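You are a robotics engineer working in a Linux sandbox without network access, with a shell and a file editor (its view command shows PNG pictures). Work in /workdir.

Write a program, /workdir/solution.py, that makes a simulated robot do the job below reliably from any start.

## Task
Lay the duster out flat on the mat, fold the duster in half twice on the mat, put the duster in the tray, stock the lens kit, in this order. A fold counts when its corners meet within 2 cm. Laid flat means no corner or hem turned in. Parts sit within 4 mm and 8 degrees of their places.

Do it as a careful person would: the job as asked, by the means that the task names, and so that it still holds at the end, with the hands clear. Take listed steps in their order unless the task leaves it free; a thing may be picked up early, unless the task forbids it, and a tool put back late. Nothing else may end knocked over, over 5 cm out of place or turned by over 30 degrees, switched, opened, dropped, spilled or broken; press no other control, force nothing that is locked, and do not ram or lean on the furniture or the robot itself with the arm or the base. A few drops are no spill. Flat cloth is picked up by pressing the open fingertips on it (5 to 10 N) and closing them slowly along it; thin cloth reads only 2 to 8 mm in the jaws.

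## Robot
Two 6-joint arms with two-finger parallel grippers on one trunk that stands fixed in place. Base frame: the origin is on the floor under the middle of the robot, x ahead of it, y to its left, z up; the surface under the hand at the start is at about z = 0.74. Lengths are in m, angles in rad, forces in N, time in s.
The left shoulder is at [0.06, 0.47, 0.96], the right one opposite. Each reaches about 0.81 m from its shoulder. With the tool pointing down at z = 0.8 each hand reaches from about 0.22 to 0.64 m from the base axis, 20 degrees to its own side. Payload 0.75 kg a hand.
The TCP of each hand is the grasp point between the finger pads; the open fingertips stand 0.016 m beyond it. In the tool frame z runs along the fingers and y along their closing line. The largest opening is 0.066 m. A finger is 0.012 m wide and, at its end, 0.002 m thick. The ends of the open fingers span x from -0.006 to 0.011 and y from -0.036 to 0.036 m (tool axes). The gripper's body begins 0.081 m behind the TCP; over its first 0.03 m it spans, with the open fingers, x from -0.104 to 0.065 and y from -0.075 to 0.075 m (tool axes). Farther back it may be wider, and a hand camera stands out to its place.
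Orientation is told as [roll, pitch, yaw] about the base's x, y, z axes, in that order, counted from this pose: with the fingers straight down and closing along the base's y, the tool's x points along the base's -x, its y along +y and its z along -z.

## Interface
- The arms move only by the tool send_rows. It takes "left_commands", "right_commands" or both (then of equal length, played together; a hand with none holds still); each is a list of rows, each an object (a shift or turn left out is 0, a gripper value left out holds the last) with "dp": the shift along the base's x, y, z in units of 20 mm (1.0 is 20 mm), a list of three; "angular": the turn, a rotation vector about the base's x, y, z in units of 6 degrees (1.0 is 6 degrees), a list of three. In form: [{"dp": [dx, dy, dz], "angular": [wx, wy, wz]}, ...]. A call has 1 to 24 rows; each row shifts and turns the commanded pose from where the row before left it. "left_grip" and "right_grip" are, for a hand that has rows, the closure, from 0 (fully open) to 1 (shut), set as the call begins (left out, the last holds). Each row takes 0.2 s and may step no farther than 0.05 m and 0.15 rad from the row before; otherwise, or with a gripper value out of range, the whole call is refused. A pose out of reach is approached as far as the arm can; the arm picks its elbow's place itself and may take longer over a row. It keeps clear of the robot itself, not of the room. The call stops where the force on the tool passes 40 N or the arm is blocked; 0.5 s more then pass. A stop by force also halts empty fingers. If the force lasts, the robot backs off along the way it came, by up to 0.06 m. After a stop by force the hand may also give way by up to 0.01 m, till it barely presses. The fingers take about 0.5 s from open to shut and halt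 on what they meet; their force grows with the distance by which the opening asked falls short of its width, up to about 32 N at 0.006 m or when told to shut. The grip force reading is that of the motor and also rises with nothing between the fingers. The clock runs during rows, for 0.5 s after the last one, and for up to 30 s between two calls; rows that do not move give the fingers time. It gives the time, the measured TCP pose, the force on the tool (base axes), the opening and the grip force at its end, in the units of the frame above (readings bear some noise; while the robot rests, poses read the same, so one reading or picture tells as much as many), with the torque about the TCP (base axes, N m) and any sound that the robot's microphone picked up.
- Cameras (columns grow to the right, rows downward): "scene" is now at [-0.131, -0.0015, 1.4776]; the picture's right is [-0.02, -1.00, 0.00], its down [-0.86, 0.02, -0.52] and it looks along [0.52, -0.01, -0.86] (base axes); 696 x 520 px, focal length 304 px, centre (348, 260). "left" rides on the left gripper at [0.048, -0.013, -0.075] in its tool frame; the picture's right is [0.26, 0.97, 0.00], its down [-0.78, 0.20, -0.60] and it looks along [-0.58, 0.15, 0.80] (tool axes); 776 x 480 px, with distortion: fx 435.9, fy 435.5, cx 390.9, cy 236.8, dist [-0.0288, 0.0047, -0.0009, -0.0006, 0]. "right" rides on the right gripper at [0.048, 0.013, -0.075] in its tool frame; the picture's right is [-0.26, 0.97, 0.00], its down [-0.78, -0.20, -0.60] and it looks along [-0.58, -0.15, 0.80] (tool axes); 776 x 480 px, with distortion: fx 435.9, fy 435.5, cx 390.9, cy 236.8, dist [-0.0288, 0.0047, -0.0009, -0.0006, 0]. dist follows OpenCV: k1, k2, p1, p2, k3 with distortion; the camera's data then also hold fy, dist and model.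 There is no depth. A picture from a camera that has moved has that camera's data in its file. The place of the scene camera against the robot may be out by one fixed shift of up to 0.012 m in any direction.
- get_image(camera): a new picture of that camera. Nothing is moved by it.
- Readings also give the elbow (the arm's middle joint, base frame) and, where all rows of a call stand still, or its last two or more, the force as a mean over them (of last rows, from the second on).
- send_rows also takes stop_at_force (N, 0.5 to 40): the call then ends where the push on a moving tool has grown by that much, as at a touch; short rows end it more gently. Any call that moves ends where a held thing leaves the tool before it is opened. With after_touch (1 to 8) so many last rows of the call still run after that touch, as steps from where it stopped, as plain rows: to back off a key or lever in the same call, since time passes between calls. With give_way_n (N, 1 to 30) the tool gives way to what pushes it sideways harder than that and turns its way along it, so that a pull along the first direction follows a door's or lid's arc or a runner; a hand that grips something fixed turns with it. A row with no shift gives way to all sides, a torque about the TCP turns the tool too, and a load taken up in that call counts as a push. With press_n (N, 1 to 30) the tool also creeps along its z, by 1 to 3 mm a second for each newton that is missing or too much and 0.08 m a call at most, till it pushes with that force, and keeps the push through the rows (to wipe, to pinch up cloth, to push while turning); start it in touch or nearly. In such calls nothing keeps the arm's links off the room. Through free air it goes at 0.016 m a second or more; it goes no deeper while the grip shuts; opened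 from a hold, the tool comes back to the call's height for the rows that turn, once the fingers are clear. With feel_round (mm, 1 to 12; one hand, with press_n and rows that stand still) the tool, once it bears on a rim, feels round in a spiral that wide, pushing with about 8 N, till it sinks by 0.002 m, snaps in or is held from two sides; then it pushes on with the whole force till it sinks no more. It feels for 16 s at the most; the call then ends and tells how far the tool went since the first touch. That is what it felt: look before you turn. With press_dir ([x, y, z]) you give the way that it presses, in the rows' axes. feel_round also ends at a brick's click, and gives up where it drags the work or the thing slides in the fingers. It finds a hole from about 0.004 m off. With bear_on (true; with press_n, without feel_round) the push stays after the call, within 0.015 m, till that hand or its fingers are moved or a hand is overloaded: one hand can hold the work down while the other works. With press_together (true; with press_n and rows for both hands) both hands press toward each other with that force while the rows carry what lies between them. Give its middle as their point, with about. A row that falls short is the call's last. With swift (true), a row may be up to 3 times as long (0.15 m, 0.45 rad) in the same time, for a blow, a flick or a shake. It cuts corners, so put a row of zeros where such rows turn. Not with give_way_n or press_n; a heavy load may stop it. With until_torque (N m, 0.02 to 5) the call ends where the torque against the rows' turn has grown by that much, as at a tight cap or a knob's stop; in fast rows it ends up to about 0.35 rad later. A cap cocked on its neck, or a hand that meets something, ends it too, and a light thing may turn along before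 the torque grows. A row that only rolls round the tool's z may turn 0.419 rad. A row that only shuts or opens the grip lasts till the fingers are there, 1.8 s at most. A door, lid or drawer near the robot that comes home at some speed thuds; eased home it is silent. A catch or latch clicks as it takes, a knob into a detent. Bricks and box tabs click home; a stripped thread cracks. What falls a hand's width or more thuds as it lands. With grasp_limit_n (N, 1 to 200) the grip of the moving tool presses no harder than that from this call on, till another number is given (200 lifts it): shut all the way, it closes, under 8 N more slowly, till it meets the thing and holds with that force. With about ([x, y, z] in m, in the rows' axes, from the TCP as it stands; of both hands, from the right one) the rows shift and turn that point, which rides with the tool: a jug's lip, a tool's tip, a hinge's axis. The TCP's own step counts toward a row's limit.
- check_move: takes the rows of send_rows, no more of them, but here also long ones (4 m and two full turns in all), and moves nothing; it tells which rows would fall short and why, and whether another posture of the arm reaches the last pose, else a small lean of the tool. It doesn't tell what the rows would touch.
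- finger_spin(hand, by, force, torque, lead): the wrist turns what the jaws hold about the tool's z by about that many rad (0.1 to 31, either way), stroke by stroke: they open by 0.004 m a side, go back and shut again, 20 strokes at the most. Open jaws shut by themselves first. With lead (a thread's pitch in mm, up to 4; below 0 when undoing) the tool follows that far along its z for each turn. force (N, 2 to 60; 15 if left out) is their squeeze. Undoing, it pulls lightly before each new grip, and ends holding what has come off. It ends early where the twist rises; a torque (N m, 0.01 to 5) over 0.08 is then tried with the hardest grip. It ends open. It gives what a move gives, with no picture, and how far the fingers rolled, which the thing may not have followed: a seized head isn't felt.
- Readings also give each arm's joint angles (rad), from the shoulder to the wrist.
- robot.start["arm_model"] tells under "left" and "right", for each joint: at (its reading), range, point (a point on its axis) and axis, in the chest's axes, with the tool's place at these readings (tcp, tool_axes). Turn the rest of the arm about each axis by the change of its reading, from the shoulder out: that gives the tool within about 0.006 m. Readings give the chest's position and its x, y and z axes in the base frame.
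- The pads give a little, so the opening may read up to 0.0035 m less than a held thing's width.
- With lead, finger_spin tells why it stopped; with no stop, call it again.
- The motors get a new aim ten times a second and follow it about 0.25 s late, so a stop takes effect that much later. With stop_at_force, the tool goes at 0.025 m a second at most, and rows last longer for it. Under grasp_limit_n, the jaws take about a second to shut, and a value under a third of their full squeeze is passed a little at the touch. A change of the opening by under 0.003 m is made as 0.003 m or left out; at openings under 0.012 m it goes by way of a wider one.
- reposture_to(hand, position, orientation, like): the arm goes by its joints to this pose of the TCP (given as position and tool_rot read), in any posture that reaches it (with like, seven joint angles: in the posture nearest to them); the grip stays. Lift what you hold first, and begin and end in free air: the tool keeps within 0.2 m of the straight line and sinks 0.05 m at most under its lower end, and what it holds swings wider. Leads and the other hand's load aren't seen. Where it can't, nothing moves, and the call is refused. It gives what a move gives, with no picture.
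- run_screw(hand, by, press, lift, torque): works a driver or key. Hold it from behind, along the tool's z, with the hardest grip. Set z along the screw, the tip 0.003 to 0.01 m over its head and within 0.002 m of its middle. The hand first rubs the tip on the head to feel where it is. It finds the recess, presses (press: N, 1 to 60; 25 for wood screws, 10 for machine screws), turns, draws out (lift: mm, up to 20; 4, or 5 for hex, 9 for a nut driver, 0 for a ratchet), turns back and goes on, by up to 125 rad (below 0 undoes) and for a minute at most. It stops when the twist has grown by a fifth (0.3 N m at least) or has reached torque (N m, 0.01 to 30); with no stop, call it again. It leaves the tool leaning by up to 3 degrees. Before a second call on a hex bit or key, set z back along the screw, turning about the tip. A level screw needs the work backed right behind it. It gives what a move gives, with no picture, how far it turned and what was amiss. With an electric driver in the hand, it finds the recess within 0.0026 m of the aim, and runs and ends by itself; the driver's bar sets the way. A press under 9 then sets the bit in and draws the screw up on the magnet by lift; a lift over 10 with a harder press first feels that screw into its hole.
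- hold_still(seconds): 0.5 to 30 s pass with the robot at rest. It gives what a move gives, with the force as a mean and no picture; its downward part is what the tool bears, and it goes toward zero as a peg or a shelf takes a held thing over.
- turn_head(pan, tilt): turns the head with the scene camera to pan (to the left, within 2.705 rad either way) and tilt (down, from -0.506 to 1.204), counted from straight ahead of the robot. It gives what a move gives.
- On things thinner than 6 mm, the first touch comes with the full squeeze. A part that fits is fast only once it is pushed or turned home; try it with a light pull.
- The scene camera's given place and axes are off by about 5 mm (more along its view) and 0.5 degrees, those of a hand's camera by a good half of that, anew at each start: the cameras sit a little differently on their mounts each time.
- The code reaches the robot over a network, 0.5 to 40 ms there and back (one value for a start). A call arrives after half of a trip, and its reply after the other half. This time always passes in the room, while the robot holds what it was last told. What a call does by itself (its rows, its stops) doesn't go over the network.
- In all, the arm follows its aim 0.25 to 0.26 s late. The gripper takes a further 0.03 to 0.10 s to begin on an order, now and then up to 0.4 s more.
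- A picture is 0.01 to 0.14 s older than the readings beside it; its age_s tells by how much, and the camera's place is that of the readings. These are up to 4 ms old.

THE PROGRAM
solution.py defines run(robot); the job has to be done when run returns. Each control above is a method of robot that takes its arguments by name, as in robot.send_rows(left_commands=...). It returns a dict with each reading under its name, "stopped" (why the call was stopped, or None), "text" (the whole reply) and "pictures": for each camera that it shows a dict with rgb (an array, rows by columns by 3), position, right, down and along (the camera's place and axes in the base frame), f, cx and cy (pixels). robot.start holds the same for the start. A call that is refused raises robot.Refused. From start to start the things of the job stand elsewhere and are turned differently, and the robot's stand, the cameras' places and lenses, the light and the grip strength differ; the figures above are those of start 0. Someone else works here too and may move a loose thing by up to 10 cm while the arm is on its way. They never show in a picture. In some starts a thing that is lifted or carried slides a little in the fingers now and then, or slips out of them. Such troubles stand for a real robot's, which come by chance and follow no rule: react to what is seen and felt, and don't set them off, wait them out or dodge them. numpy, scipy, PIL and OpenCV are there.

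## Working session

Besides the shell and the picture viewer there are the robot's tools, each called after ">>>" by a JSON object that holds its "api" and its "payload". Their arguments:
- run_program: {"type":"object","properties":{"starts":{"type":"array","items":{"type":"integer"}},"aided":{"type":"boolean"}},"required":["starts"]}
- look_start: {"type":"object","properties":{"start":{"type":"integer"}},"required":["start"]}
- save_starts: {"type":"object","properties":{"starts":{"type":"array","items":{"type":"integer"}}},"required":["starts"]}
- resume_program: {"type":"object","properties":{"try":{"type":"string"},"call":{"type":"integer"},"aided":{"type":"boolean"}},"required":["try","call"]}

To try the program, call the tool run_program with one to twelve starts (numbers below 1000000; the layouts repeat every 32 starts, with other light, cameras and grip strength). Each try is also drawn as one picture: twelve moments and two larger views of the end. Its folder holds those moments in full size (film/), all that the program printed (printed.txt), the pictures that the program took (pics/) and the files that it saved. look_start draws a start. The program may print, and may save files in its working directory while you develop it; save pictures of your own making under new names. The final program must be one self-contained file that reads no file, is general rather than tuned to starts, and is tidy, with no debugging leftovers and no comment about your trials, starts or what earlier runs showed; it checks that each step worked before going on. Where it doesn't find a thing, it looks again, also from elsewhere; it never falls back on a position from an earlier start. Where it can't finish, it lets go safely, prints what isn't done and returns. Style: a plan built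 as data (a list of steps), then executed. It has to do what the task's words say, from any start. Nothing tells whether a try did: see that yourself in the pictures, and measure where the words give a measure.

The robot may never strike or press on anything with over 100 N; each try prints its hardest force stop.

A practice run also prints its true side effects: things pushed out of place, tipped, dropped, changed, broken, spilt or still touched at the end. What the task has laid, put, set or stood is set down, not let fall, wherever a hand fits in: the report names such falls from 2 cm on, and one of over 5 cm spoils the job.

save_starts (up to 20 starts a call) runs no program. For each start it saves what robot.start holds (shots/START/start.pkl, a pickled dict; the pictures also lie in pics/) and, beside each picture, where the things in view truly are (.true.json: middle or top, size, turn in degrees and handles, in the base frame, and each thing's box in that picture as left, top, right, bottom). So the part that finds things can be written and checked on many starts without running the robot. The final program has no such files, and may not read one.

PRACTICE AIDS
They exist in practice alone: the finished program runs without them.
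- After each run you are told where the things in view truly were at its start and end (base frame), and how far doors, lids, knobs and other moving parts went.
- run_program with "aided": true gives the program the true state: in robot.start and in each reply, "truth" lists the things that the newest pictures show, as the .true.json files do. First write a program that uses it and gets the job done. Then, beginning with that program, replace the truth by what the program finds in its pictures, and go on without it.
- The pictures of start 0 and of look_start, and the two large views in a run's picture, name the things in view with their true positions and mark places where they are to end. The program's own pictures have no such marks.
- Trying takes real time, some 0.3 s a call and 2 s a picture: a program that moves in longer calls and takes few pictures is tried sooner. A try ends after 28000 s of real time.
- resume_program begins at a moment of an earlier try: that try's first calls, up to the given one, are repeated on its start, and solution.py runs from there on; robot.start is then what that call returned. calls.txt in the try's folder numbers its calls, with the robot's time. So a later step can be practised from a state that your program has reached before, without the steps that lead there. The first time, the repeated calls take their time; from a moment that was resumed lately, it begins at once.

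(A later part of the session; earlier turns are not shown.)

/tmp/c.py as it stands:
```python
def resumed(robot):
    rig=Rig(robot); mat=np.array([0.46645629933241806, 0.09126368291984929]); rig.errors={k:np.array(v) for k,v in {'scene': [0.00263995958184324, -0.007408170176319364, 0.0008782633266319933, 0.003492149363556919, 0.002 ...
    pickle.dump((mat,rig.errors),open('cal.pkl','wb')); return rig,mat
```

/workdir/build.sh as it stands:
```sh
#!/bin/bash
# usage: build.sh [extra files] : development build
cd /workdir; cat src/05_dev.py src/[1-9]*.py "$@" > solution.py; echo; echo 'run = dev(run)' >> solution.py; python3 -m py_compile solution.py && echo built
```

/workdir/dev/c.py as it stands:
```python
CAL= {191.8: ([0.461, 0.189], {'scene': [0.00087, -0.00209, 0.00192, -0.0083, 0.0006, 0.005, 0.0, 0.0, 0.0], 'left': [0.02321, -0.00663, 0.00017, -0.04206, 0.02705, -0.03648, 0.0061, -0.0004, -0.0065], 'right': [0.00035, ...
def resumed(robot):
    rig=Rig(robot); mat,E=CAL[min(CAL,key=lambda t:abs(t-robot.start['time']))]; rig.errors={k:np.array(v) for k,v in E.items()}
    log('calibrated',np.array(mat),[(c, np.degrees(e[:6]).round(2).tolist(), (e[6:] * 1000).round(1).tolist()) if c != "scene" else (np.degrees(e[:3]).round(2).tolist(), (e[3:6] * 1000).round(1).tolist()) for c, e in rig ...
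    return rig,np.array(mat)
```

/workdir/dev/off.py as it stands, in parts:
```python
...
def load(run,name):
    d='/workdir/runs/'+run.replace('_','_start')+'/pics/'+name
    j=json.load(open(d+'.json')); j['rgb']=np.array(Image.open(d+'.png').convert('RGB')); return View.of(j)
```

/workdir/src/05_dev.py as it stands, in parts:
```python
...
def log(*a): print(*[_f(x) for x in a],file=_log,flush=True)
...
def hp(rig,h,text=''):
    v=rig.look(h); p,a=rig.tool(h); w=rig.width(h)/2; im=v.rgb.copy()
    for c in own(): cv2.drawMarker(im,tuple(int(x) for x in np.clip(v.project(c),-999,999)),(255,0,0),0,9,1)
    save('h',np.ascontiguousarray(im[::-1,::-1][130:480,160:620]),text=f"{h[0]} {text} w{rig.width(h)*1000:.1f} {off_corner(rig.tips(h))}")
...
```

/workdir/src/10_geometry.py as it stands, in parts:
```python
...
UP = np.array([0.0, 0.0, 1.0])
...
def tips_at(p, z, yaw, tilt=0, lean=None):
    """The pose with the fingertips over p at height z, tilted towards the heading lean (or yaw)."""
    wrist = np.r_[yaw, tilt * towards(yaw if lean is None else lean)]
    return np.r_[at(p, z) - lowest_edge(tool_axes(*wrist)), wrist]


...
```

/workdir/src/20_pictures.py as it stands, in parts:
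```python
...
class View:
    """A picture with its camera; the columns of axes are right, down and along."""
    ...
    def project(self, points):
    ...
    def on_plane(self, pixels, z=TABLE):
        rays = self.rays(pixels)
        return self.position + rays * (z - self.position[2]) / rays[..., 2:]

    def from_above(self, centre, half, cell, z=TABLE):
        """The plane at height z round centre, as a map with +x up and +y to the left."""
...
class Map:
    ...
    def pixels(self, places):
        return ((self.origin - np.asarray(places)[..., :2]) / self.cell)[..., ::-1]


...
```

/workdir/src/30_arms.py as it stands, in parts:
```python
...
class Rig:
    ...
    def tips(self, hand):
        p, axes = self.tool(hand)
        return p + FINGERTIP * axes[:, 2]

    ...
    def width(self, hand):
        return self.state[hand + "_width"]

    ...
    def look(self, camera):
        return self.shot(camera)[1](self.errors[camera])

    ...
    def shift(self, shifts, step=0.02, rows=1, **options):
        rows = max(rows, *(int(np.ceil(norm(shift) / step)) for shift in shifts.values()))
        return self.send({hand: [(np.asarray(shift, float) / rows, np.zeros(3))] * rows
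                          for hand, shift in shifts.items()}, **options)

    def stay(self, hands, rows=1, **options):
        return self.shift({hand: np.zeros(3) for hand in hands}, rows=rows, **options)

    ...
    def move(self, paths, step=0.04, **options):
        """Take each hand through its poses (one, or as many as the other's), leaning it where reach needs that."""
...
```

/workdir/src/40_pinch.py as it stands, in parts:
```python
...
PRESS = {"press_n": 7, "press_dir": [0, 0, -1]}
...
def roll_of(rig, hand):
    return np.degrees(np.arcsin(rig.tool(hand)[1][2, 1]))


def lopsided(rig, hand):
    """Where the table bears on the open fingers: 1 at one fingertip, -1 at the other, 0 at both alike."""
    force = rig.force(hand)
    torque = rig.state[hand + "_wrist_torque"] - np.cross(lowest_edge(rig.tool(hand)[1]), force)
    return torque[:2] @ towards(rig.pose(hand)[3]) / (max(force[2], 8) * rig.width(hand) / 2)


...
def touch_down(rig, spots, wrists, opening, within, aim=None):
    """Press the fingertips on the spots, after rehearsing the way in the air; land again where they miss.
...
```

View /workdir/pics/a.png

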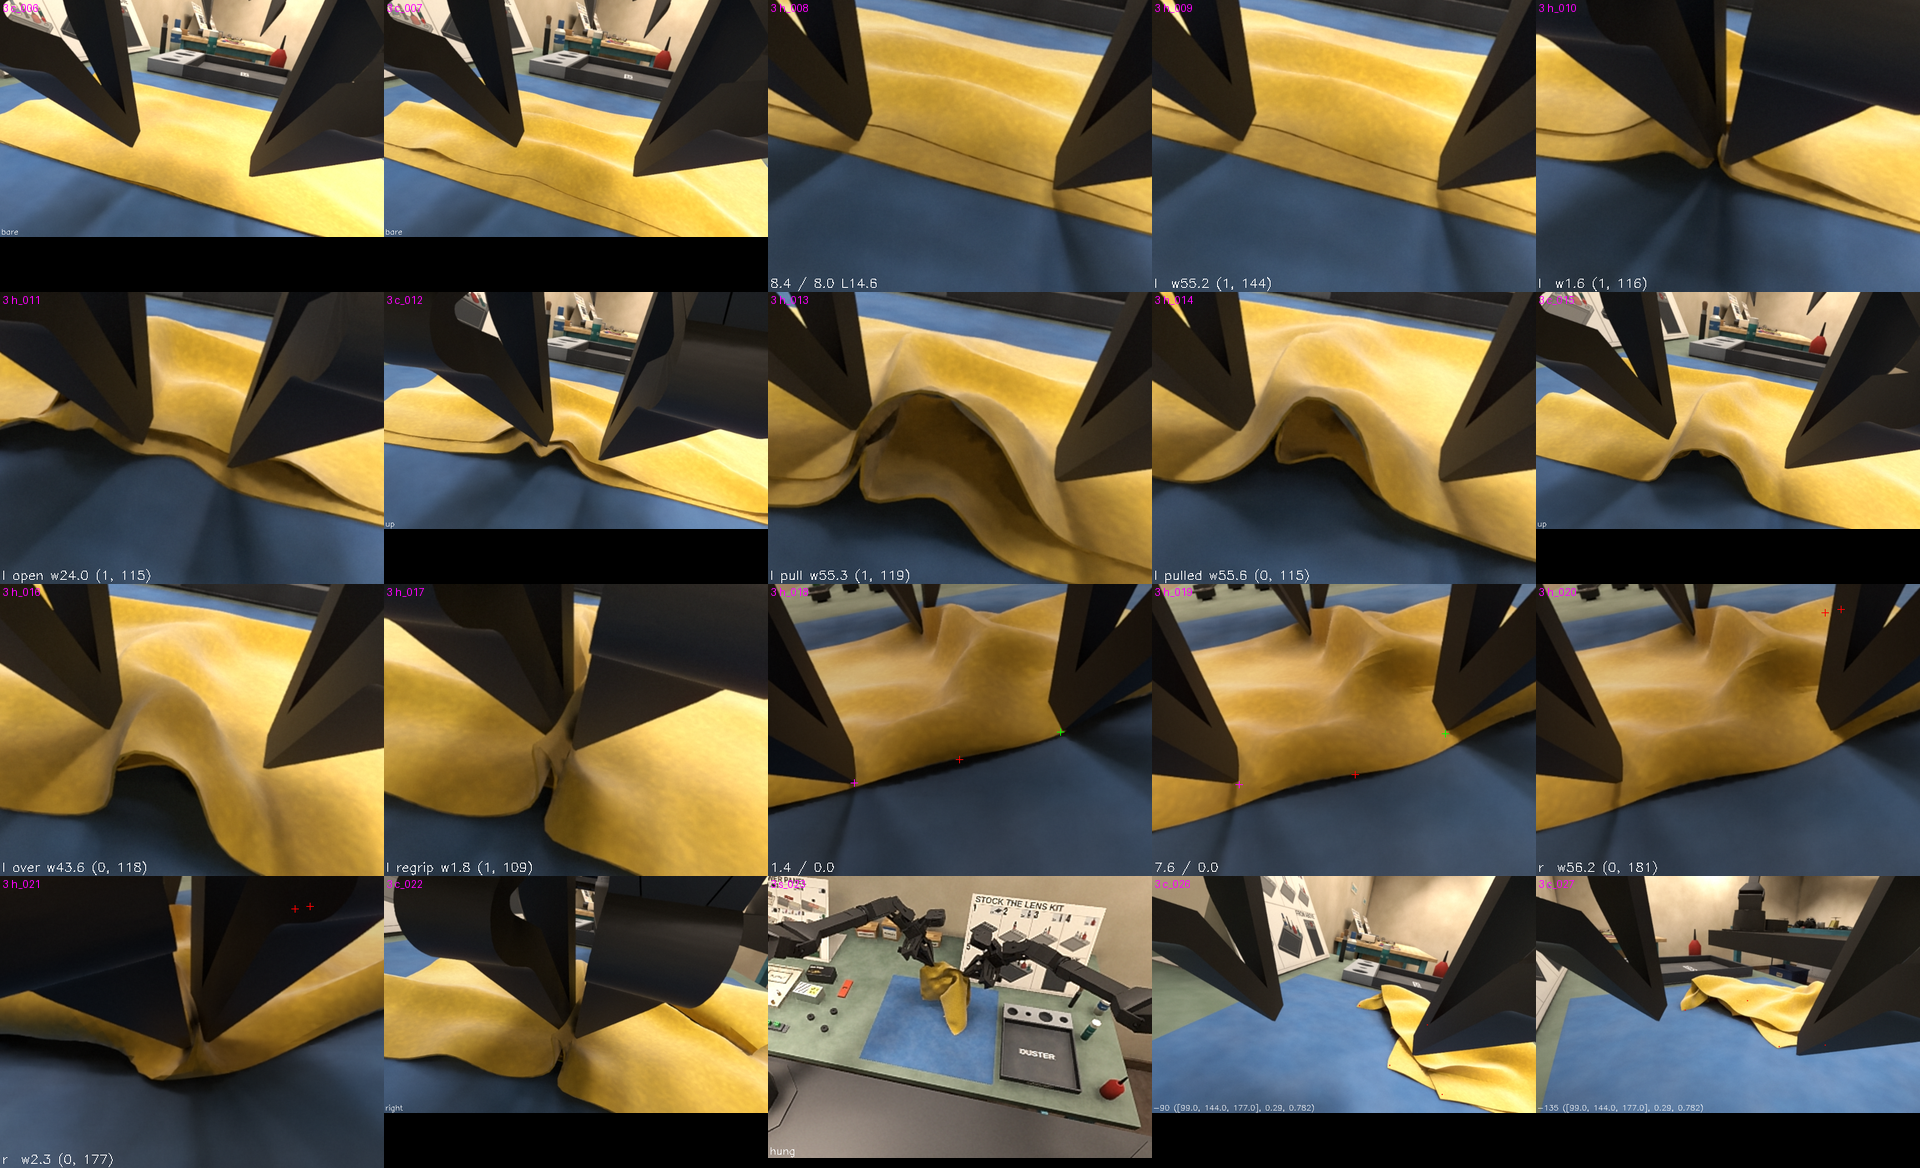

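```bash
cd /workdir; tail -n +15 dev/w7.py | cut -c1-330; for r in 074 075 076 079; do echo "-- $r"; grep -E "^R " runs/${r}_start3/log.txt | cut -c1-170 | tail -5; done; python3 dev/m.py 075_3,076_3,079_3 7 274 c,s,v 1 99
```

```text
def go(rig,stations,step=0.02,**o): rig.move({h:[s[h] for s in stations] for h in HANDS},step=step,**o)
def run(robot):
    rig,mat=resumed(robot); sheet=sheet_seen(rig,mat,'once'); log('R C0',own()); c0=own()
    cl=clamp_corner(rig,'left',sheet,3,0.018,-5,0.048); L=rig.tips('left')[:2]; log('R shut',rel(c0),L-cl)
    rig.move({'left':[tips_at(L,TABLE+0.015,-45,0),tips_at(L+[0.004,0],TABLE+0.015,-65,42,-85)]},step=0.01,grip={'left':0},grasp_limit_n=200); log('R lean',rel(c0))
    cr=clamp_corner(rig,'right',sheet,2,0.012,20,0.05); R=rig.tips('right')[:2]; log('R right',rel(c0),L,R,R-cr,span(rig))
    line=unit(L-R)*0.112
    go(rig,[pair(R+[0.01,0]+line,R+[0.01,0],TABLE+0.04,55,35),pair(R+[0.06,0]+line,R+[0.06,0],TABLE+0.125,55,35)],grip=dict.fromkeys(HANDS,0),grasp_limit_n=200)
    c=own(); F=c[np.argsort(-c[:,0])[:2],:2].mean(0); end=F-[V['a'],V['b']]
    def st(back,h,yaw,roll=0): return pair(end-[back,0],end-[back,0]-line,TABLE+h,yaw,V['end_tilt'],roll)
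    go(rig,[st(0.13,0.125,55),st(0.075,0.095,55)]); rig.stay(HANDS)
    v=bigpic(rig,'left','mid'); sv(rig,'mid'); log('R mid',rel(c0),rig.tips('left'),rig.tips('right')); log('R seen',corner_in(v,F,np.array([1.,1])),own())
    c=own(); F=c[np.argsort(-c[:,0])[:2],:2].mean(0); end=F-[V['a'],V['b']]
    y=V['end_yaw']; last=st(0,V['h'],y,V['roll'])
    go(rig,[st(0.04,0.055,(55+y)/2),st(0.012,0.025,y,V['roll']),last],0.012); rig.settle(last,0.002)
    bigpic(rig,'left','down'); bigpic(rig,'right','down'); log('R down',((own()-at(F,TABLE))*1000).round().tolist(),rig.tips('left')-at(F,TABLE),rig.tips('right')-at(F,TABLE))
    rig.stay(HANDS,grip=dict.fromkeys(HANDS,V['opening'])); bigpic(rig,'left','open'); bigpic(rig,'right','open'); log('R open',((own()-at(F,TABLE))*1000).round().tolist())
    rig.shift({h:np.array(V['away'])*[1,SIDE_OF[h],1] for h in HANDS},step=0.007); bigpic(rig,'left','away'); rig.rise(HANDS,0.86)
    sh=sheet_seen(rig,mat,'after'); look_closely(rig,{'left':F},{'left':(-90,35)}); bigpic(rig,'left','end'); log('R end',((own()-at(F,TABLE))*1000).round().tolist(),gaps())
-- 074
R hard lift [[-25, 11, 0], [-21, 11, 1], [-5, 1, 7], [-11, -12, 9]] 0.0025
R outside3 shut [[0, 0, 0], [-6, 3, -2], [3, 10, 14], [-1, -1, 0]] 0.0024
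R outside3 lift [[0, 0, 0], [-8, 4, -2], [-4, 13, 35], [-3, -2, 0]] 0.0023
R edge shut [[-3, 0, -1], [-16, 12, 0], [6, 11, 1], [0, 1, 0]] 0.0019
R edge lift [[-2, 0, 0], [-26, 15, 0], [6, 12, 1], [0, 1, 0]] 0.0019
-- 075
R top [[-12, 0, -1], [-20, 1, -1], [63, -4, 141], [64, -3, 125]] [0.352, 0.11, 0.868] [0.346, 0.025, 0.856]
R mid [[-12, 0, -1], [-20, 1, -1], [185, 2, 123], [187, 2, 107]] [0.476, 0.117, 0.851] [0.478, 0.036, 0.854]
R down [[8.0, -1.0, 2.0], [-6.0, 1.0, 1.0], [-19.0, 1.0, 35.0], [-13.0, 1.0, 19.0]] [-0.015, -0.022, 0.021] [-0.015, -0.104, 0.02]
R open [[8.0, -1.0, 1.0], [-6.0, 1.0, 1.0], [-7.0, -4.0, 50.0], [-10.0, 3.0, 16.0]]
R end [[8.0, -1.0, 1.0], [-6.0, 1.0, 1.0], [56.0, -2.0, 13.0], [13.0, 1.0, 9.0]] [[43.0, 48.0, 62.0], 0.27, 0.783]
-- 076
R top [[-3, -5, 1], [-6, -5, 0], [93, -11, 126], [42, -82, 10]] [0.375, 0.11, 0.875] [0.375, 0.031, 0.875]
R mid [[-3, -5, 1], [-6, -5, 0], [196, -11, 104], [99, -112, 9]] [0.479, 0.11, 0.853] [0.477, 0.031, 0.857]
R down [[6.0, 0.0, 3.0], [-5.0, 0.0, 2.0], [-31.0, -6.0, 16.0], [-176.0, -106.0, 13.0]] [-0.029, -0.021, 0.022] [-0.033, -0.105, 0.017]
R open [[6.0, 0.0, 2.0], [-5.0, 0.0, 2.0], [-20.0, -3.0, 17.0], [-177.0, -106.0, 12.0]]
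R end [[6.0, 0.0, 2.0], [-5.0, 0.0, 2.0], [-18.0, -2.0, 17.0], [-176.0, -107.0, 16.0]] [[190.0, 202.0, 211.0], 0.27, 0.769]
-- 079
R mid [[-2, -7, 0], [-9, -3, -1], [199, -18, 104], [189, -146, 22]] [0.49, 0.104, 0.846] [0.496, 0.008, 0.85]
R seen [0.6, 0.137] [[0.594, 0.132, 0.743], [0.579, 0.136, 0.742], [0.48, 0.119, 0.848], [0.467, -0.01, 0.766]]
R down [[7.0, -2.0, 2.0], [-7.0, 2.0, 1.0], [-31.0, -13.0, 11.0], [-94.0, -143.0, 11.0]] [-0.03, -0.029, 0.012] [-0.022, -0.128, 0.015]
R open [[7.0, -2.0, 3.0], [-8.0, 3.0, 1.0], [-33.0, -14.0, 5.0], [-94.0, -143.0, 12.0]]
R end [[7.0, -2.0, 3.0], [-7.0, 3.0, 1.0], [-35.0, -13.0, 7.0], [-92.0, -146.0, 10.0]] [[144.0, 172.0, 175.0], 0.22, 0.779]
(1918, 1845)
```

View /workdir/pics/a.png

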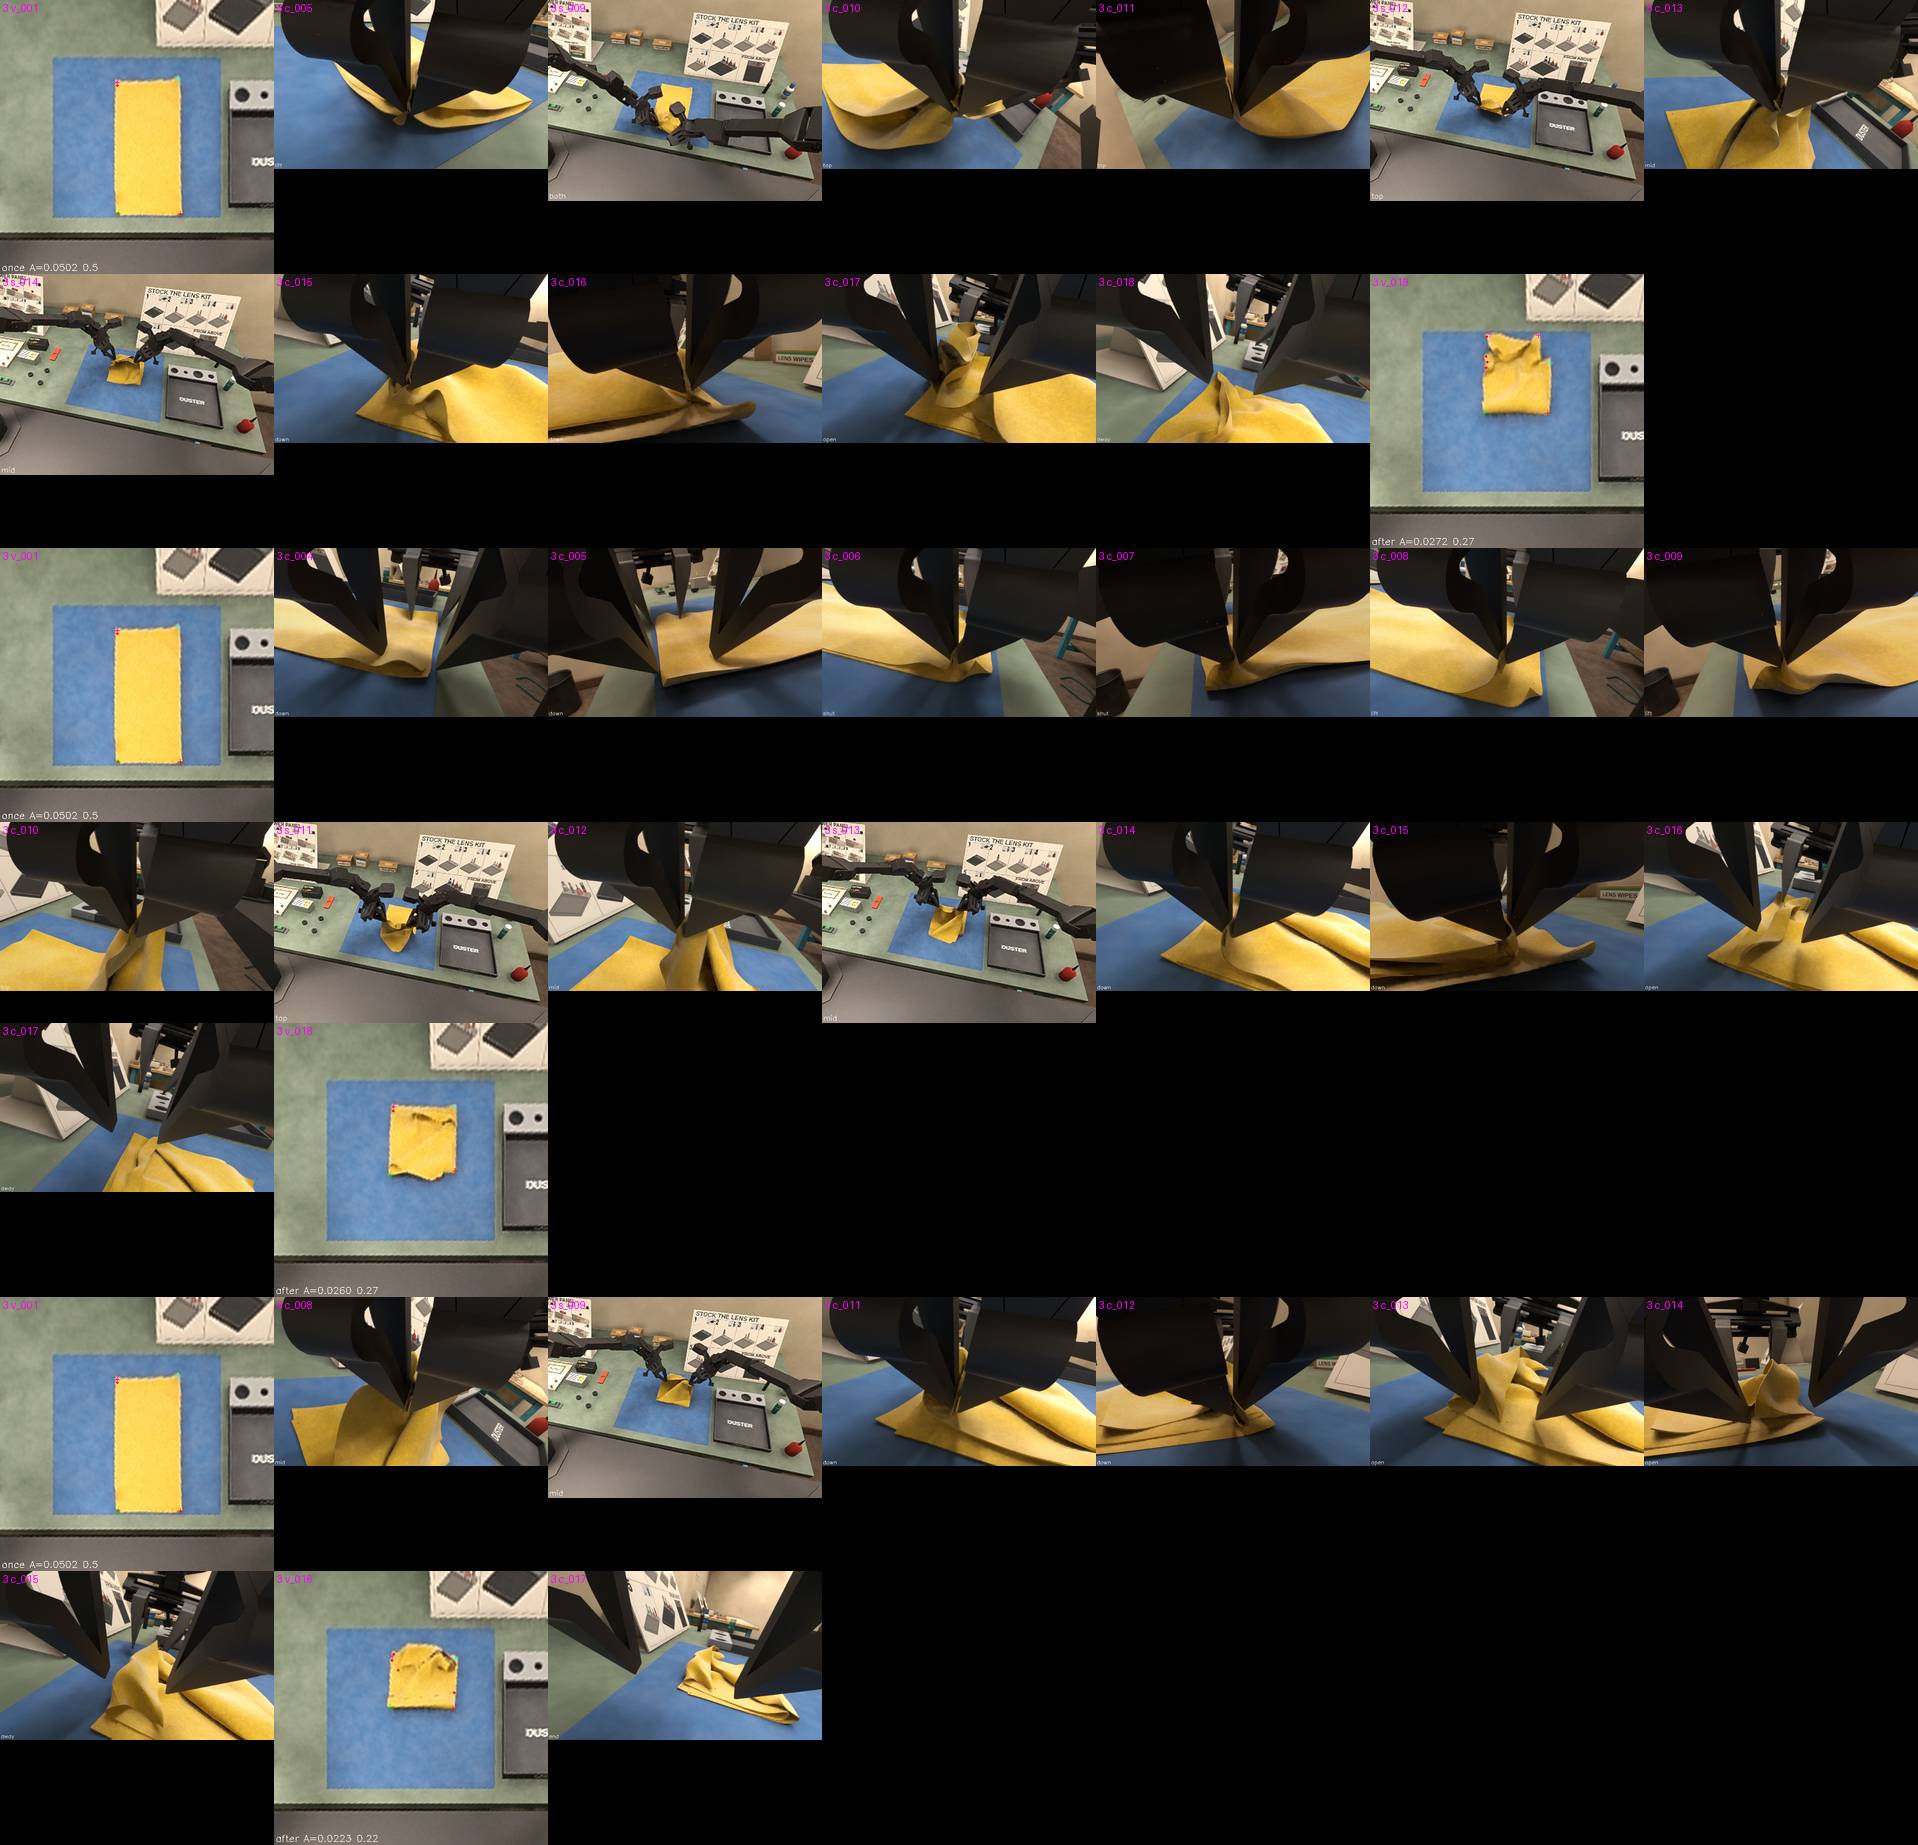

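```bash
cd /workdir; cat dev/f1.py | head -40; grep -n -B14 -m1 "^SHUT" runs/083_start37/log.txt | cut -c1-230; grep -E "^R (end|left|right|ledge)|^HUNG|^DOWN" runs/082_start3/log.txt | cut -c1-200
```

```text
import sys,re,ast,glob,numpy as np
from numpy.linalg import norm
I=lambda a:(np.array(a)*1000).round().astype(int).tolist()
for run in sys.argv[1:]:
  for f in sorted(glob.glob(f'/workdir/runs/{run}_start*/log.txt')):
    on=False
    for l in open(f):
        if l.startswith('STEP'): on='once' in l; c0=None; out=[f.split('/')[-2]]; tips={}
        if not on: continue
        m=re.search(r'\[\[[-\d., ]+\](, \[[-\d., ]+\]){3}\]',l)
        if not m or not l.startswith(('TOP before','SHUT','HUNG','DOWN','TOP doubled')): continue
        c=np.array(ast.literal_eval(m[0]))
        if c0 is None:
            c0=c; o=[np.argmax(c[:,:2]@d) for d in ([1,1],[-1,1],[1,-1],[-1,-1])]; out.append('open '+re.search(r'\]\], ([\d.]+)',l)[1]); continue
        c=c[o]
        if l.startswith('SHUT'):
            h=l.split()[2]; t=np.array(ast.literal_eval(re.search(r'\[[-\d., ]+\]',l)[0])); k=0 if h=='left' else 2
            out.append(f"{h[0]} w{float(l.split()[3])*1000:.1f} far/near {I(norm(c[k:k+2,:2]-t[:2],axis=1))} mid0 {I(t[0]-c0[o][k:k+2,0].mean())}")
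        elif l.startswith('HUNG'): out.append(f'hung dz {I([c[0,2]-c[1,2],c[2,2]-c[3,2]])} dx {I([c[0,0]-c[1,0],c[2,0]-c[3,0]])}')
        elif l.startswith('TOP'): out.append(f'end {I(c[0]-c[1])} {I(c[2]-c[3])}'); print(' | '.join(out)); on=False
235-  > 185 251.7 l [0.436, 0.306, 0.761] [91, 0, 10] F[-1.6, 0.7, 3.0] w0.0557/0.1 r [0.439, 0.012, 0.762] [91, 0, 14] F[0.8, 0.1, 2.3] w0.056/0.0  
236-  > 186 253.0 l [0.436, 0.306, 0.76] [91, 0, 10] F[-3.5, 1.8, 9.6] w0.056/0.6 r [0.44, 0.013, 0.76] [91, 0, 14] F[-1.7, -3.5, 10.4] w0.0563/1.2  
237-TOUCH ['left', [-0.7, -0.2], [-0.2, 0.3, -0.1], [-3.5, 1.8, 9.6]] ['right', [-1.0, -0.6], [-0.3, 0.3, -0.3], [-1.7, -3.5, 10.4]]
238-  > 187 254.5 l [0.436, 0.306, 0.76] [91, 0, 10] F[-4.5, 1.7, 15.8] w0.0563/0.8 r [0.44, 0.013, 0.76] [91, 0, 14] F[-5.1, -8.2, 15.9] w0.0563/1.0  
239-level [['l', -0.32, 0.96, 15.8, [436.4, 308.4, 744.1]], ['r', -0.25, 0.75, 15.9, [439.7, 16.8, 744.3]]]
240-  > 188 255.4 l [0.437, 0.305, 0.76] [91, 0, 10] F[-4.8, 2.5, 13.7] w0.0552/0.0 r [0.441, 0.014, 0.76] [91, 0, 15] F[-6.2, -11.0, 15.1] w0.0554/0.0  
241-level [['l', 0.25, -1.16, 13.7, [436.8, 308.1, 744.2]], ['r', 0.23, -0.83, 15.1, [440.8, 17.7, 744.4]]]
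242-  > 189 256.3 l [0.437, 0.305, 0.76] [91, 0, 10] F[-8.1, 1.7, 18.8] w0.0546/0.1 r [0.441, 0.014, 0.76] [91, 0, 15] F[-4.4, -5.7, 13.9] w0.0554/0.1  
243-level [['l', 0.08, -0.4, 18.8, [437.2, 308.1, 744.0]], ['r', 0.23, -0.43, 13.9, [440.9, 17.7, 744.4]]]
244-  pic h_037 l  w54.6 (2, 150) rt 567
245-  pic h_038 r  w55.4 (3, 155) rt 568
246-  > 192 261.9 l [0.438, 0.305, 0.76] [91, 0, 10] F[-3.6, 1.5, 7.8] w0.0022/10.1 r [0.441, 0.016, 0.76] [91, 0, 15] F[0.1, 1.7, 7.7] w0.0025/7.2  
247-  > 193 262.6 l [0.438, 0.305, 0.76] [91, 0, 10] F[-2.7, -0.2, 8.6] w0.0022/10.1 r [0.441, 0.016, 0.76] [91, 0, 15] F[1.3, -0.2, 7.2] w0.0025/7.1  
248-  pic h_039 l  w2.2 (2, 124) rt 581
249:SHUT 194 left 0.0022 10.1 [0.437, 0.308, 0.744] [[0.586, -0.006, 0.741], [0.59, 0.313, 0.741], [0.314, 0.315, 0.741], [0.304, 0.002, 0.742]]
R right [[0, -3, -1], [-1, -3, 1], [1, -12, 0], [1, -13, 0]]
R left [[-10, 2, -2], [-14, 8, 1], [20, 3, 1], [20, 2, 0]]
HUNG [[0.528, 0.153, 0.763], [0.543, 0.146, 0.778], [0.52, 0.155, 0.779], [0.522, 0.151, 0.769]] 0.1275 0.1363 [0.0026, 0.0022]
DOWN 81 [[0.477, 0.147, 0.742], [0.467, 0.14, 0.745], [0.458, 0.146, 0.741], [0.47, 0.144, 0.741]] 0.1274
R end [[0.477, 0.147, 0.743], [0.469, 0.14, 0.745], [0.458, 0.146, 0.741], [0.47, 0.144, 0.741]] [[12.0, 13.0, 19.0], 0.27, 0.759]
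```

```bash
cd /workdir; ls runs/083_start*/close_*.pkl runs/08[0-5]_start3/close_*.pkl; python3 - <<'E'
import pickle,glob,numpy as np,cv2,re
src=open('solution.py').read()
ns={}; exec(open('src/10_geometry.py').read()+open('src/20_pictures.py').read(),ns); View=ns['View']
tiles=[]
for f in ['082_start3','083_start42','083_start45','083_start62']:
    g=sorted(glob.glob(f'runs/{f}/close_*.pkl'))
    if not g: continue
    out,own,c=pickle.load(open(g[0],'rb'))
    for o in out:
        v=View(*o); ch=v.from_above(c[0]-0.02,0.06,0.00025,0.743); im=ch.rgb.copy()
        for p in own: cv2.circle(im,tuple(ch.pixels(v.on_plane(v.project(p),0.743)).round().astype(int).tolist()),2,(255,0,0),-1)
        tiles.append(im)
rows=[np.hstack(tiles[i:i+4]) for i in range(0,len(tiles)-3,4)]
cv2.imwrite('pics/a.png',np.vstack(rows)[...,::-1])
E
```

```text
runs/083_start35/close_053_249.pkl
runs/083_start35/close_114_525.pkl
runs/083_start39/close_051_241.pkl
runs/083_start42/close_049_241.pkl
runs/083_start44/close_053_260.pkl
runs/083_start45/close_060_280.pkl
runs/083_start47/close_064_297.pkl
runs/085_start3/close_022_83.pkl
```

View /workdir/pics/a.png

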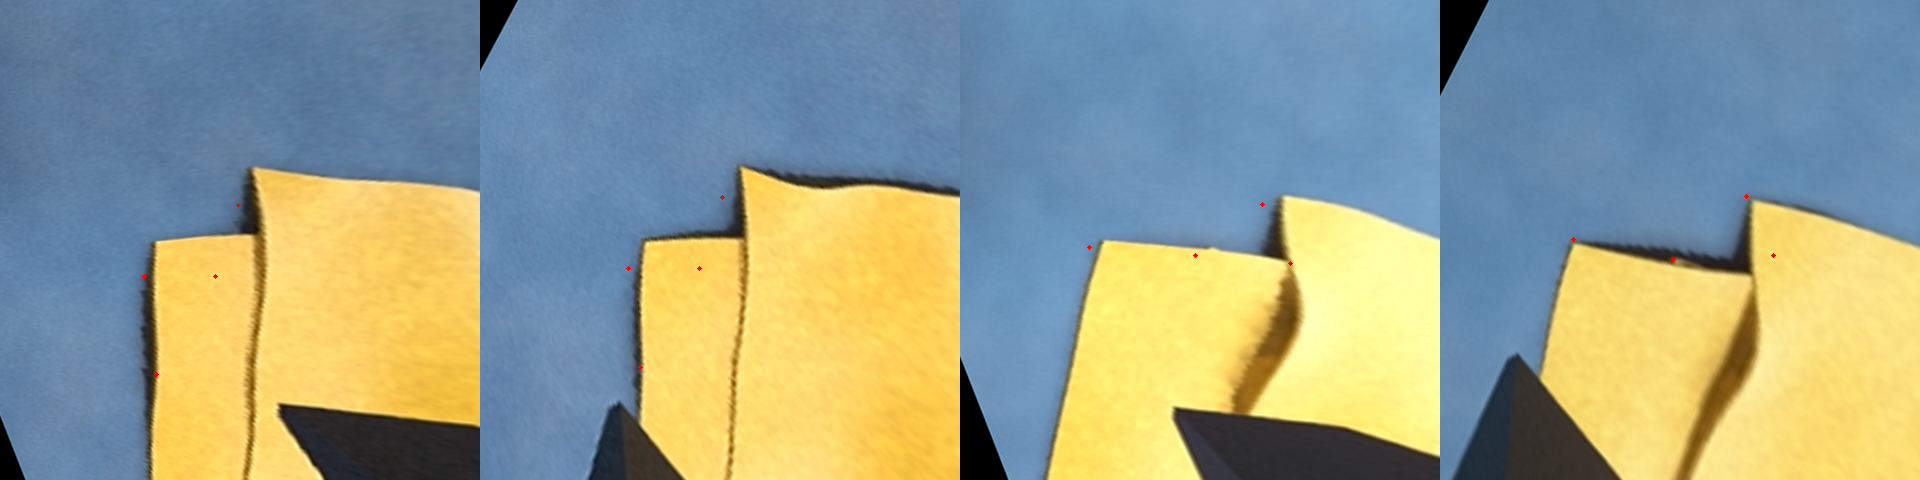

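```bash
cd /workdir; grep -nE "^(STEP|DONE)" runs/072_start3/log.txt | cut -c1-120; grep -n -A3 "^SHEET before" runs/072_start3/log.txt | cut -c1-260 | head; sed -n '118,128p' runs/072_start3/calls.txt | cut -c1-100; wc -l runs/072_start3/calls.txt
```

```text
11:STEP lay the duster out flat 15.9 15
147:DONE lay the duster out flat 166.3 120 [[316.0, 318.0, 444.0], 0.98, 0.752]
148:STEP fold the duster once 166.3 120
201:DONE fold the duster once 217.6 160 [[8.0, 315.0, 318.0], 0.5, 0.755]
202:STEP fold the duster again 217.6 160
289:STEP lay the duster out flat 292.8 222
151:SHEET before [[0.604, 0.242], [0.604, -0.076], [0.284, -0.074], [0.284, 0.239]] [0.318, 0.319, 0.313, 0.32] [0.003, 0.003, 0.005, 0.004] 0.0073 [[0, 5], [3, 6], [2, 2], [1, 4]]
152-WRIST [0.444, -0.06] 89.9908 [7.6109, 89.9908, 11]
153-  > 122 167.2 l [0.262, 0.448, 1.077] [-10, 13, 0] F[1.6, -1.0, 1.1] w0.0/25.9 r [0.259, -0.323, 1.081] [30, 11, 6] F[2.2, 1.7, 1.7] w0.0/25.6  
154-  > 123 171.2 l [0.595, 0.207, 0.84] [90, 9, 6] F[-4.8, 3.2, 0.5] w0.0656/0.0 r [0.281, -0.127, 0.845] [89, -1, 10] F[-1.5, -1.8, -0.2] w0.066/0.1  
118 166.3 s get_image
119 166.4 s get_image
120 166.4 s get_image
121 166.5 s get_image
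122 167.2 s send_rows
123 171.2 s send_rows
124 171.9 s send_rows
125 171.9 s get_image
126 171.9 s get_image
127 172.6 s send_rows
128 175.0 s send_rows
519 runs/072_start3/calls.txt
```

```bash
cd /workdir; cat > dev/p1.py <<'E'
MAXCALLS[0]=400
def trial(rig,x,y,w,tilt,limit,force,yaw=90):
    h='left'; P=dict(PRESS,press_n=force)
    rig.look('scene'); c=own(); L=c[np.argsort(-c[:,1])[:2]]; mid=L.mean(0)
    touch_down(rig,{h:mid[:2]+[x+0.002,0.002-y]},{h:(yaw,tilt)},w,(0.004,0.002))
    if force!=7: rig.stay([h],rows=3,**P)
    rig.look('scene'); c0=own(); idx=np.argsort(-c0[:,1])[:2]; idx=idx[np.argsort(-c0[idx,0])]; t0=rig.tips(h); r0=roll_of(rig,h); lop=lopsided(rig,h); tt=rig.state['time']
    rig.stay([h],grip={h:w-0.026},grasp_limit_n=limit,**P); tt=rig.state['time']-tt
    hp(rig,h,f'w{w} t{tilt} l{limit} f{force}'); rig.look('scene'); d=((own()-c0)[idx]*1000).round().astype(int)
    log('R',f'w{w} t{tilt} l{limit} f{force} off {(t0[0]-c0[idx,0].mean())*1000:.0f} roll {r0:.1f}>{roll_of(rig,h):.1f} lop {lop:.1f} z {t0[2]:.4f} dt {tt:.1f} drift {((rig.tips(h)-t0)*1000).round(1).tolist()} far {d[0].tolist()} near {d[1].tolist()} top {TRUTH["duster"]["top_z"]} w {rig.width(h)}')
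    rig.stay([h],grip={h:w+0.006},grasp_limit_n=200,rows=2,**P)
    rig.shift({h:0.03*UP}); rig.look('scene'); log('R    back',((own()-c0)[idx]*1000).round().astype(int).tolist())
def run(robot):
    rig,mat=resumed(robot); rig.look('scene'); log('R C0',own())
    rig.move({'left':tips_at((0.44,0.23),0.83,90,10)})
    for w,tilt,limit,force in [(0.044,10,30,7),(0.044,10,4,7),(0.044,0,30,7),(0.044,0,4,7),(0.044,10,30,16),(0.044,10,4,3),(0.056,10,30,7),(0.056,10,4,7),(0.056,0,4,7),(0.036,10,4,7),(0.044,25,4,7)]:
        trial(rig,0,0.011,w,tilt,limit,force)
E
./build.sh /tmp/c.py dev/p1.py
```

```text
built
```

>>> {"api": "resume_program", "payload": {"try": "072_start3", "call": 120, "aided": true}}

```text
start 3: the program ran to its end; ended at 319 s after 151 calls; force stops 0; side effects: none; picture: runs/089_start3/film.png
truly, at the start (base frame, m): duster middle [0.411, 0.043, 0.76], its own corners [[0.383, 0.104, 0.741], [0.418, 0.064, 0.759], [0.461, -0.078, 0.742], [0.361, 0.016, 0.746]], 20% lying open; mat top [0.463, 0.089, 0.741], turned -90.0 degrees; tray top [0.403, -0.236, 0.744], turned -90.0 degrees; lens spray bottle middle [0.622, -0.447, 0.788], turned 27.0 degrees; lens brush middle [0.629, -0.357, 0.79], turned -71.0 degrees; air blower middle [0.317, -0.422, 0.79], turned -60.0 degrees; swab tube middle [0.501, -0.386, 0.78], turned 1.0 degrees; tray middle [0.435, -0.236, 0.752], turned -90.0 degrees
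truly, at the end (base frame, m): duster middle [0.445, 0.083, 0.742], its own corners [[0.593, 0.242, 0.741], [0.308, 0.244, 0.741], [0.284, -0.066, 0.741], [0.599, -0.076, 0.741]], 97% lying open; mat top [0.463, 0.089, 0.741], turned -90.0 degrees; tray top [0.403, -0.236, 0.744], turned -90.0 degrees; lens spray bottle middle [0.622, -0.447, 0.788], turned 27.0 degrees; lens brush middle [0.629, -0.357, 0.79], turned -71.0 degrees; air blower middle [0.317, -0.422, 0.79], turned -60.0 degrees; swab tube middle [0.501, -0.386, 0.78], turned 1.0 degrees; thumb nut middle [0.423, 0.434, 0.747], turned -90.0 degrees; clamp bar middle [0.538, 0.439, 0.744], turned 0.0 degrees; thumb nut middle [0.348, 0.434, 0.747], turned -90.0 degrees; thumb nut middle [0.383, 0.499, 0.747], turned -90.0 degrees; supply module middle [0.473, 0.544, 0.761], turned -95.0 degrees; backup battery middle [0.573, 0.544, 0.761], turned -86.0 degrees; screw terminal middle [0.323, 0.584, 0.756], turned -90.0 degrees; screw terminal middle [0.323, 0.616, 0.756], turned -90.0 degrees; tray middle [0.435, -0.236, 0.752], turned -90.0 degrees
```

```bash
cd /workdir; grep -E "^R|Trace|Error|Failed" runs/089_start3/log.txt | cut -c1-220 | head -40; python3 dev/m.py 089_3 4 400 h
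```

```text
R C0 [[0.6, 0.24, 0.741], [0.284, 0.235, 0.741], [0.284, -0.072, 0.741], [0.598, -0.078, 0.741]]
R w0.044 t10 l30 f7 off 2 roll -0.0>-0.6 lop -0.8 z 0.7448 dt 1.8 drift [2.8, -0.1, -0.0] far [-7, 2, 0] near [12, 5, 0] top 0.753 w 0.0174
R    back [[-6, 2, 0], [12, 4, 0]]
R w0.044 t10 l4 f7 off 2 roll -0.0>-0.6 lop -1.0 z 0.7449 dt 1.5 drift [4.7, -0.0, -0.2] far [0, -1, 0] near [0, 1, 0] top 0.752 w 0.0285
R    back [[0, -1, 0], [0, 1, 0]]
R w0.044 t0 l30 f7 off 3 roll -0.2>-0.5 lop -0.8 z 0.7437 dt 1.8 drift [3.0, -0.4, -0.2] far [-2, 2, 0] near [5, 1, 0] top 0.755 w 0.0173
R    back [[-2, 2, 0], [5, 1, 0]]
R w0.044 t0 l4 f7 off 2 roll -0.0>-0.7 lop -1.0 z 0.7437 dt 1.8 drift [3.9, -0.2, -0.4] far [0, 0, 0] near [0, 0, 0] top 0.752 w 0.0282
R    back [[0, 0, 0], [0, 0, 0]]
R w0.044 t10 l30 f16 off 2 roll -0.1>-0.6 lop -0.5 z 0.7447 dt 1.3 drift [2.7, -0.8, 0.2] far [0, 0, 0] near [8, 3, 0] top 0.756 w 0.0154
R    back [[0, 0, 0], [7, 3, 0]]
R w0.044 t10 l4 f3 off 1 roll 0.1>-0.5 lop -1.1 z 0.7450 dt 5.5 drift [3.1, 0.4, -0.1] far [1, -1, 0] near [0, 0, 0] top 0.756 w 0.0184
R    back [[1, -1, 0], [0, 0, 0]]
R w0.056 t10 l30 f7 off 2 roll -0.0>-0.6 lop -0.7 z 0.7450 dt 1.8 drift [4.1, -0.3, -0.2] far [0, 0, 0] near [0, 0, 0] top 0.756 w 0.0299
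R    back [[0, 0, 0], [0, 0, 0]]
R w0.056 t10 l4 f7 off 4 roll -0.5>-0.7 lop -0.6 z 0.7448 dt 0.9 drift [0.4, 0.1, -0.0] far [0, 0, 0] near [0, 0, 0] top 0.753 w 0.0512
R    back [[0, 0, 0], [0, 0, 0]]
R w0.056 t0 l4 f7 off 1 roll -0.0>-0.6 lop -0.9 z 0.7435 dt 2.1 drift [5.1, -0.4, -0.2] far [0, 0, 0] near [0, 0, 0] top 0.753 w 0.0369
R    back [[0, 0, 0], [0, 0, 0]]
R w0.036 t10 l4 f7 off 3 roll -0.3>-0.6 lop -0.6 z 0.7448 dt 1.0 drift [1.7, 0.2, 0.1] far [0, 0, 0] near [0, 0, 0] top 0.758 w 0.0286
R    back [[0, 0, 0], [0, 0, 0]]
R w0.044 t25 l4 f7 off 1 roll 0.2>-0.3 lop -1.1 z 0.7470 dt 1.4 drift [3.2, 0.1, -0.1] far [0, 0, 0] near [0, 0, 0] top 0.755 w 0.0337
R    back [[0, 0, 0], [0, 0, 0]]
(1600, 912)
```

View /workdir/pics/a.png

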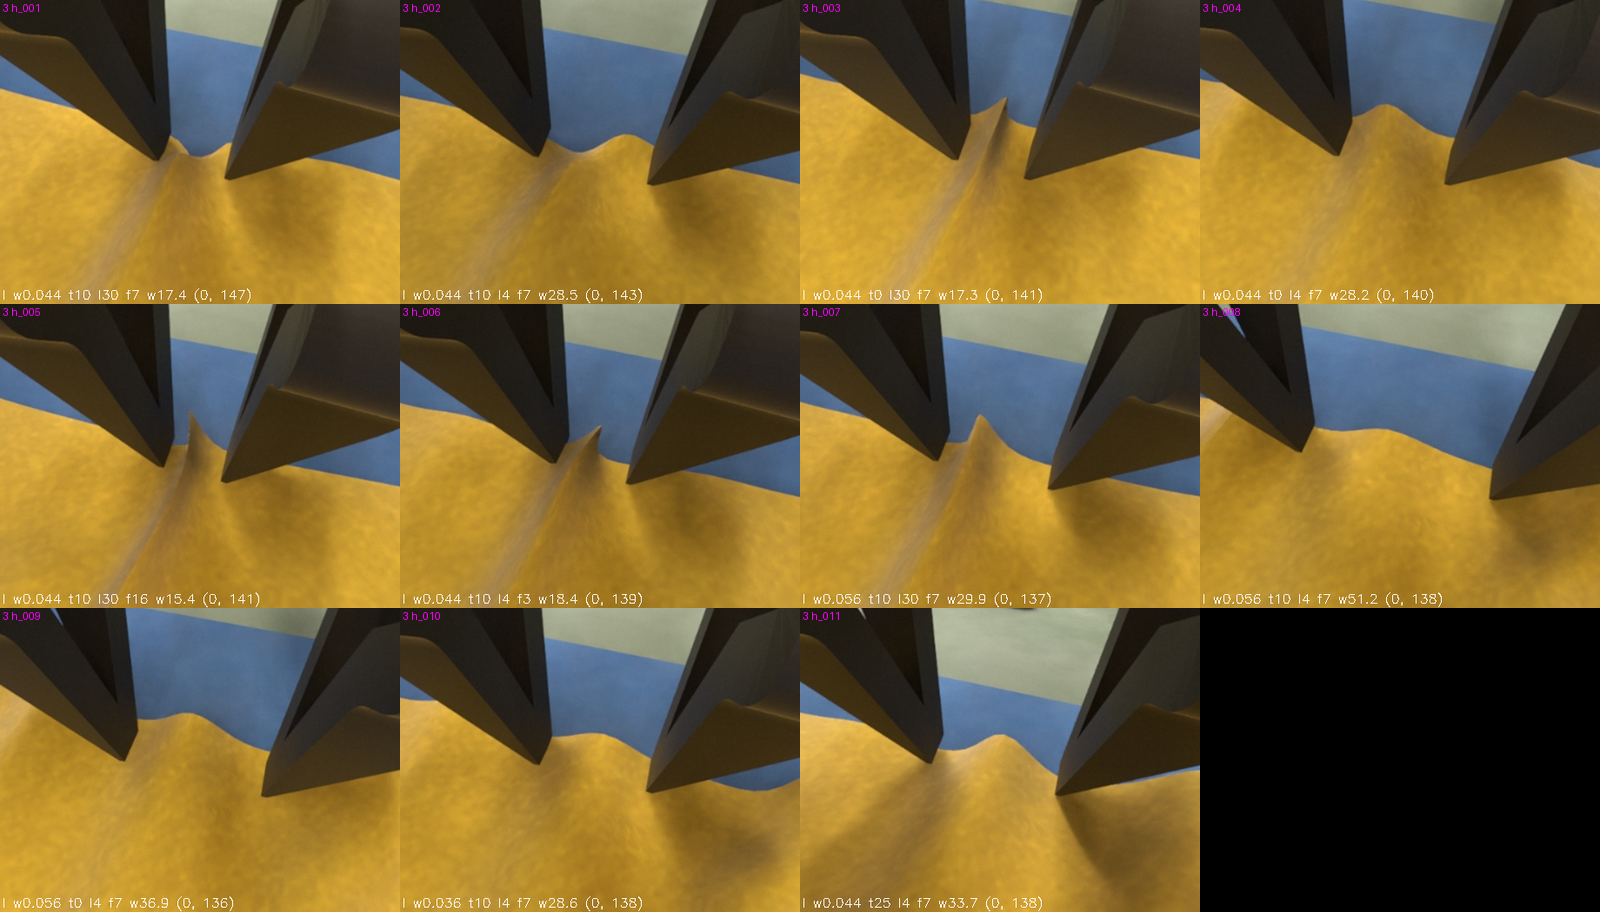

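```bash
cd /workdir; cat > solution.py <<'E'
import time
def run(robot):
    t=time.time()
    for _ in range(6): robot.hold_still(seconds=2)
    open('log.txt','w').write(f'{t:.0f} {time.time():.0f}\n')
E
```

```text
(no output)
```

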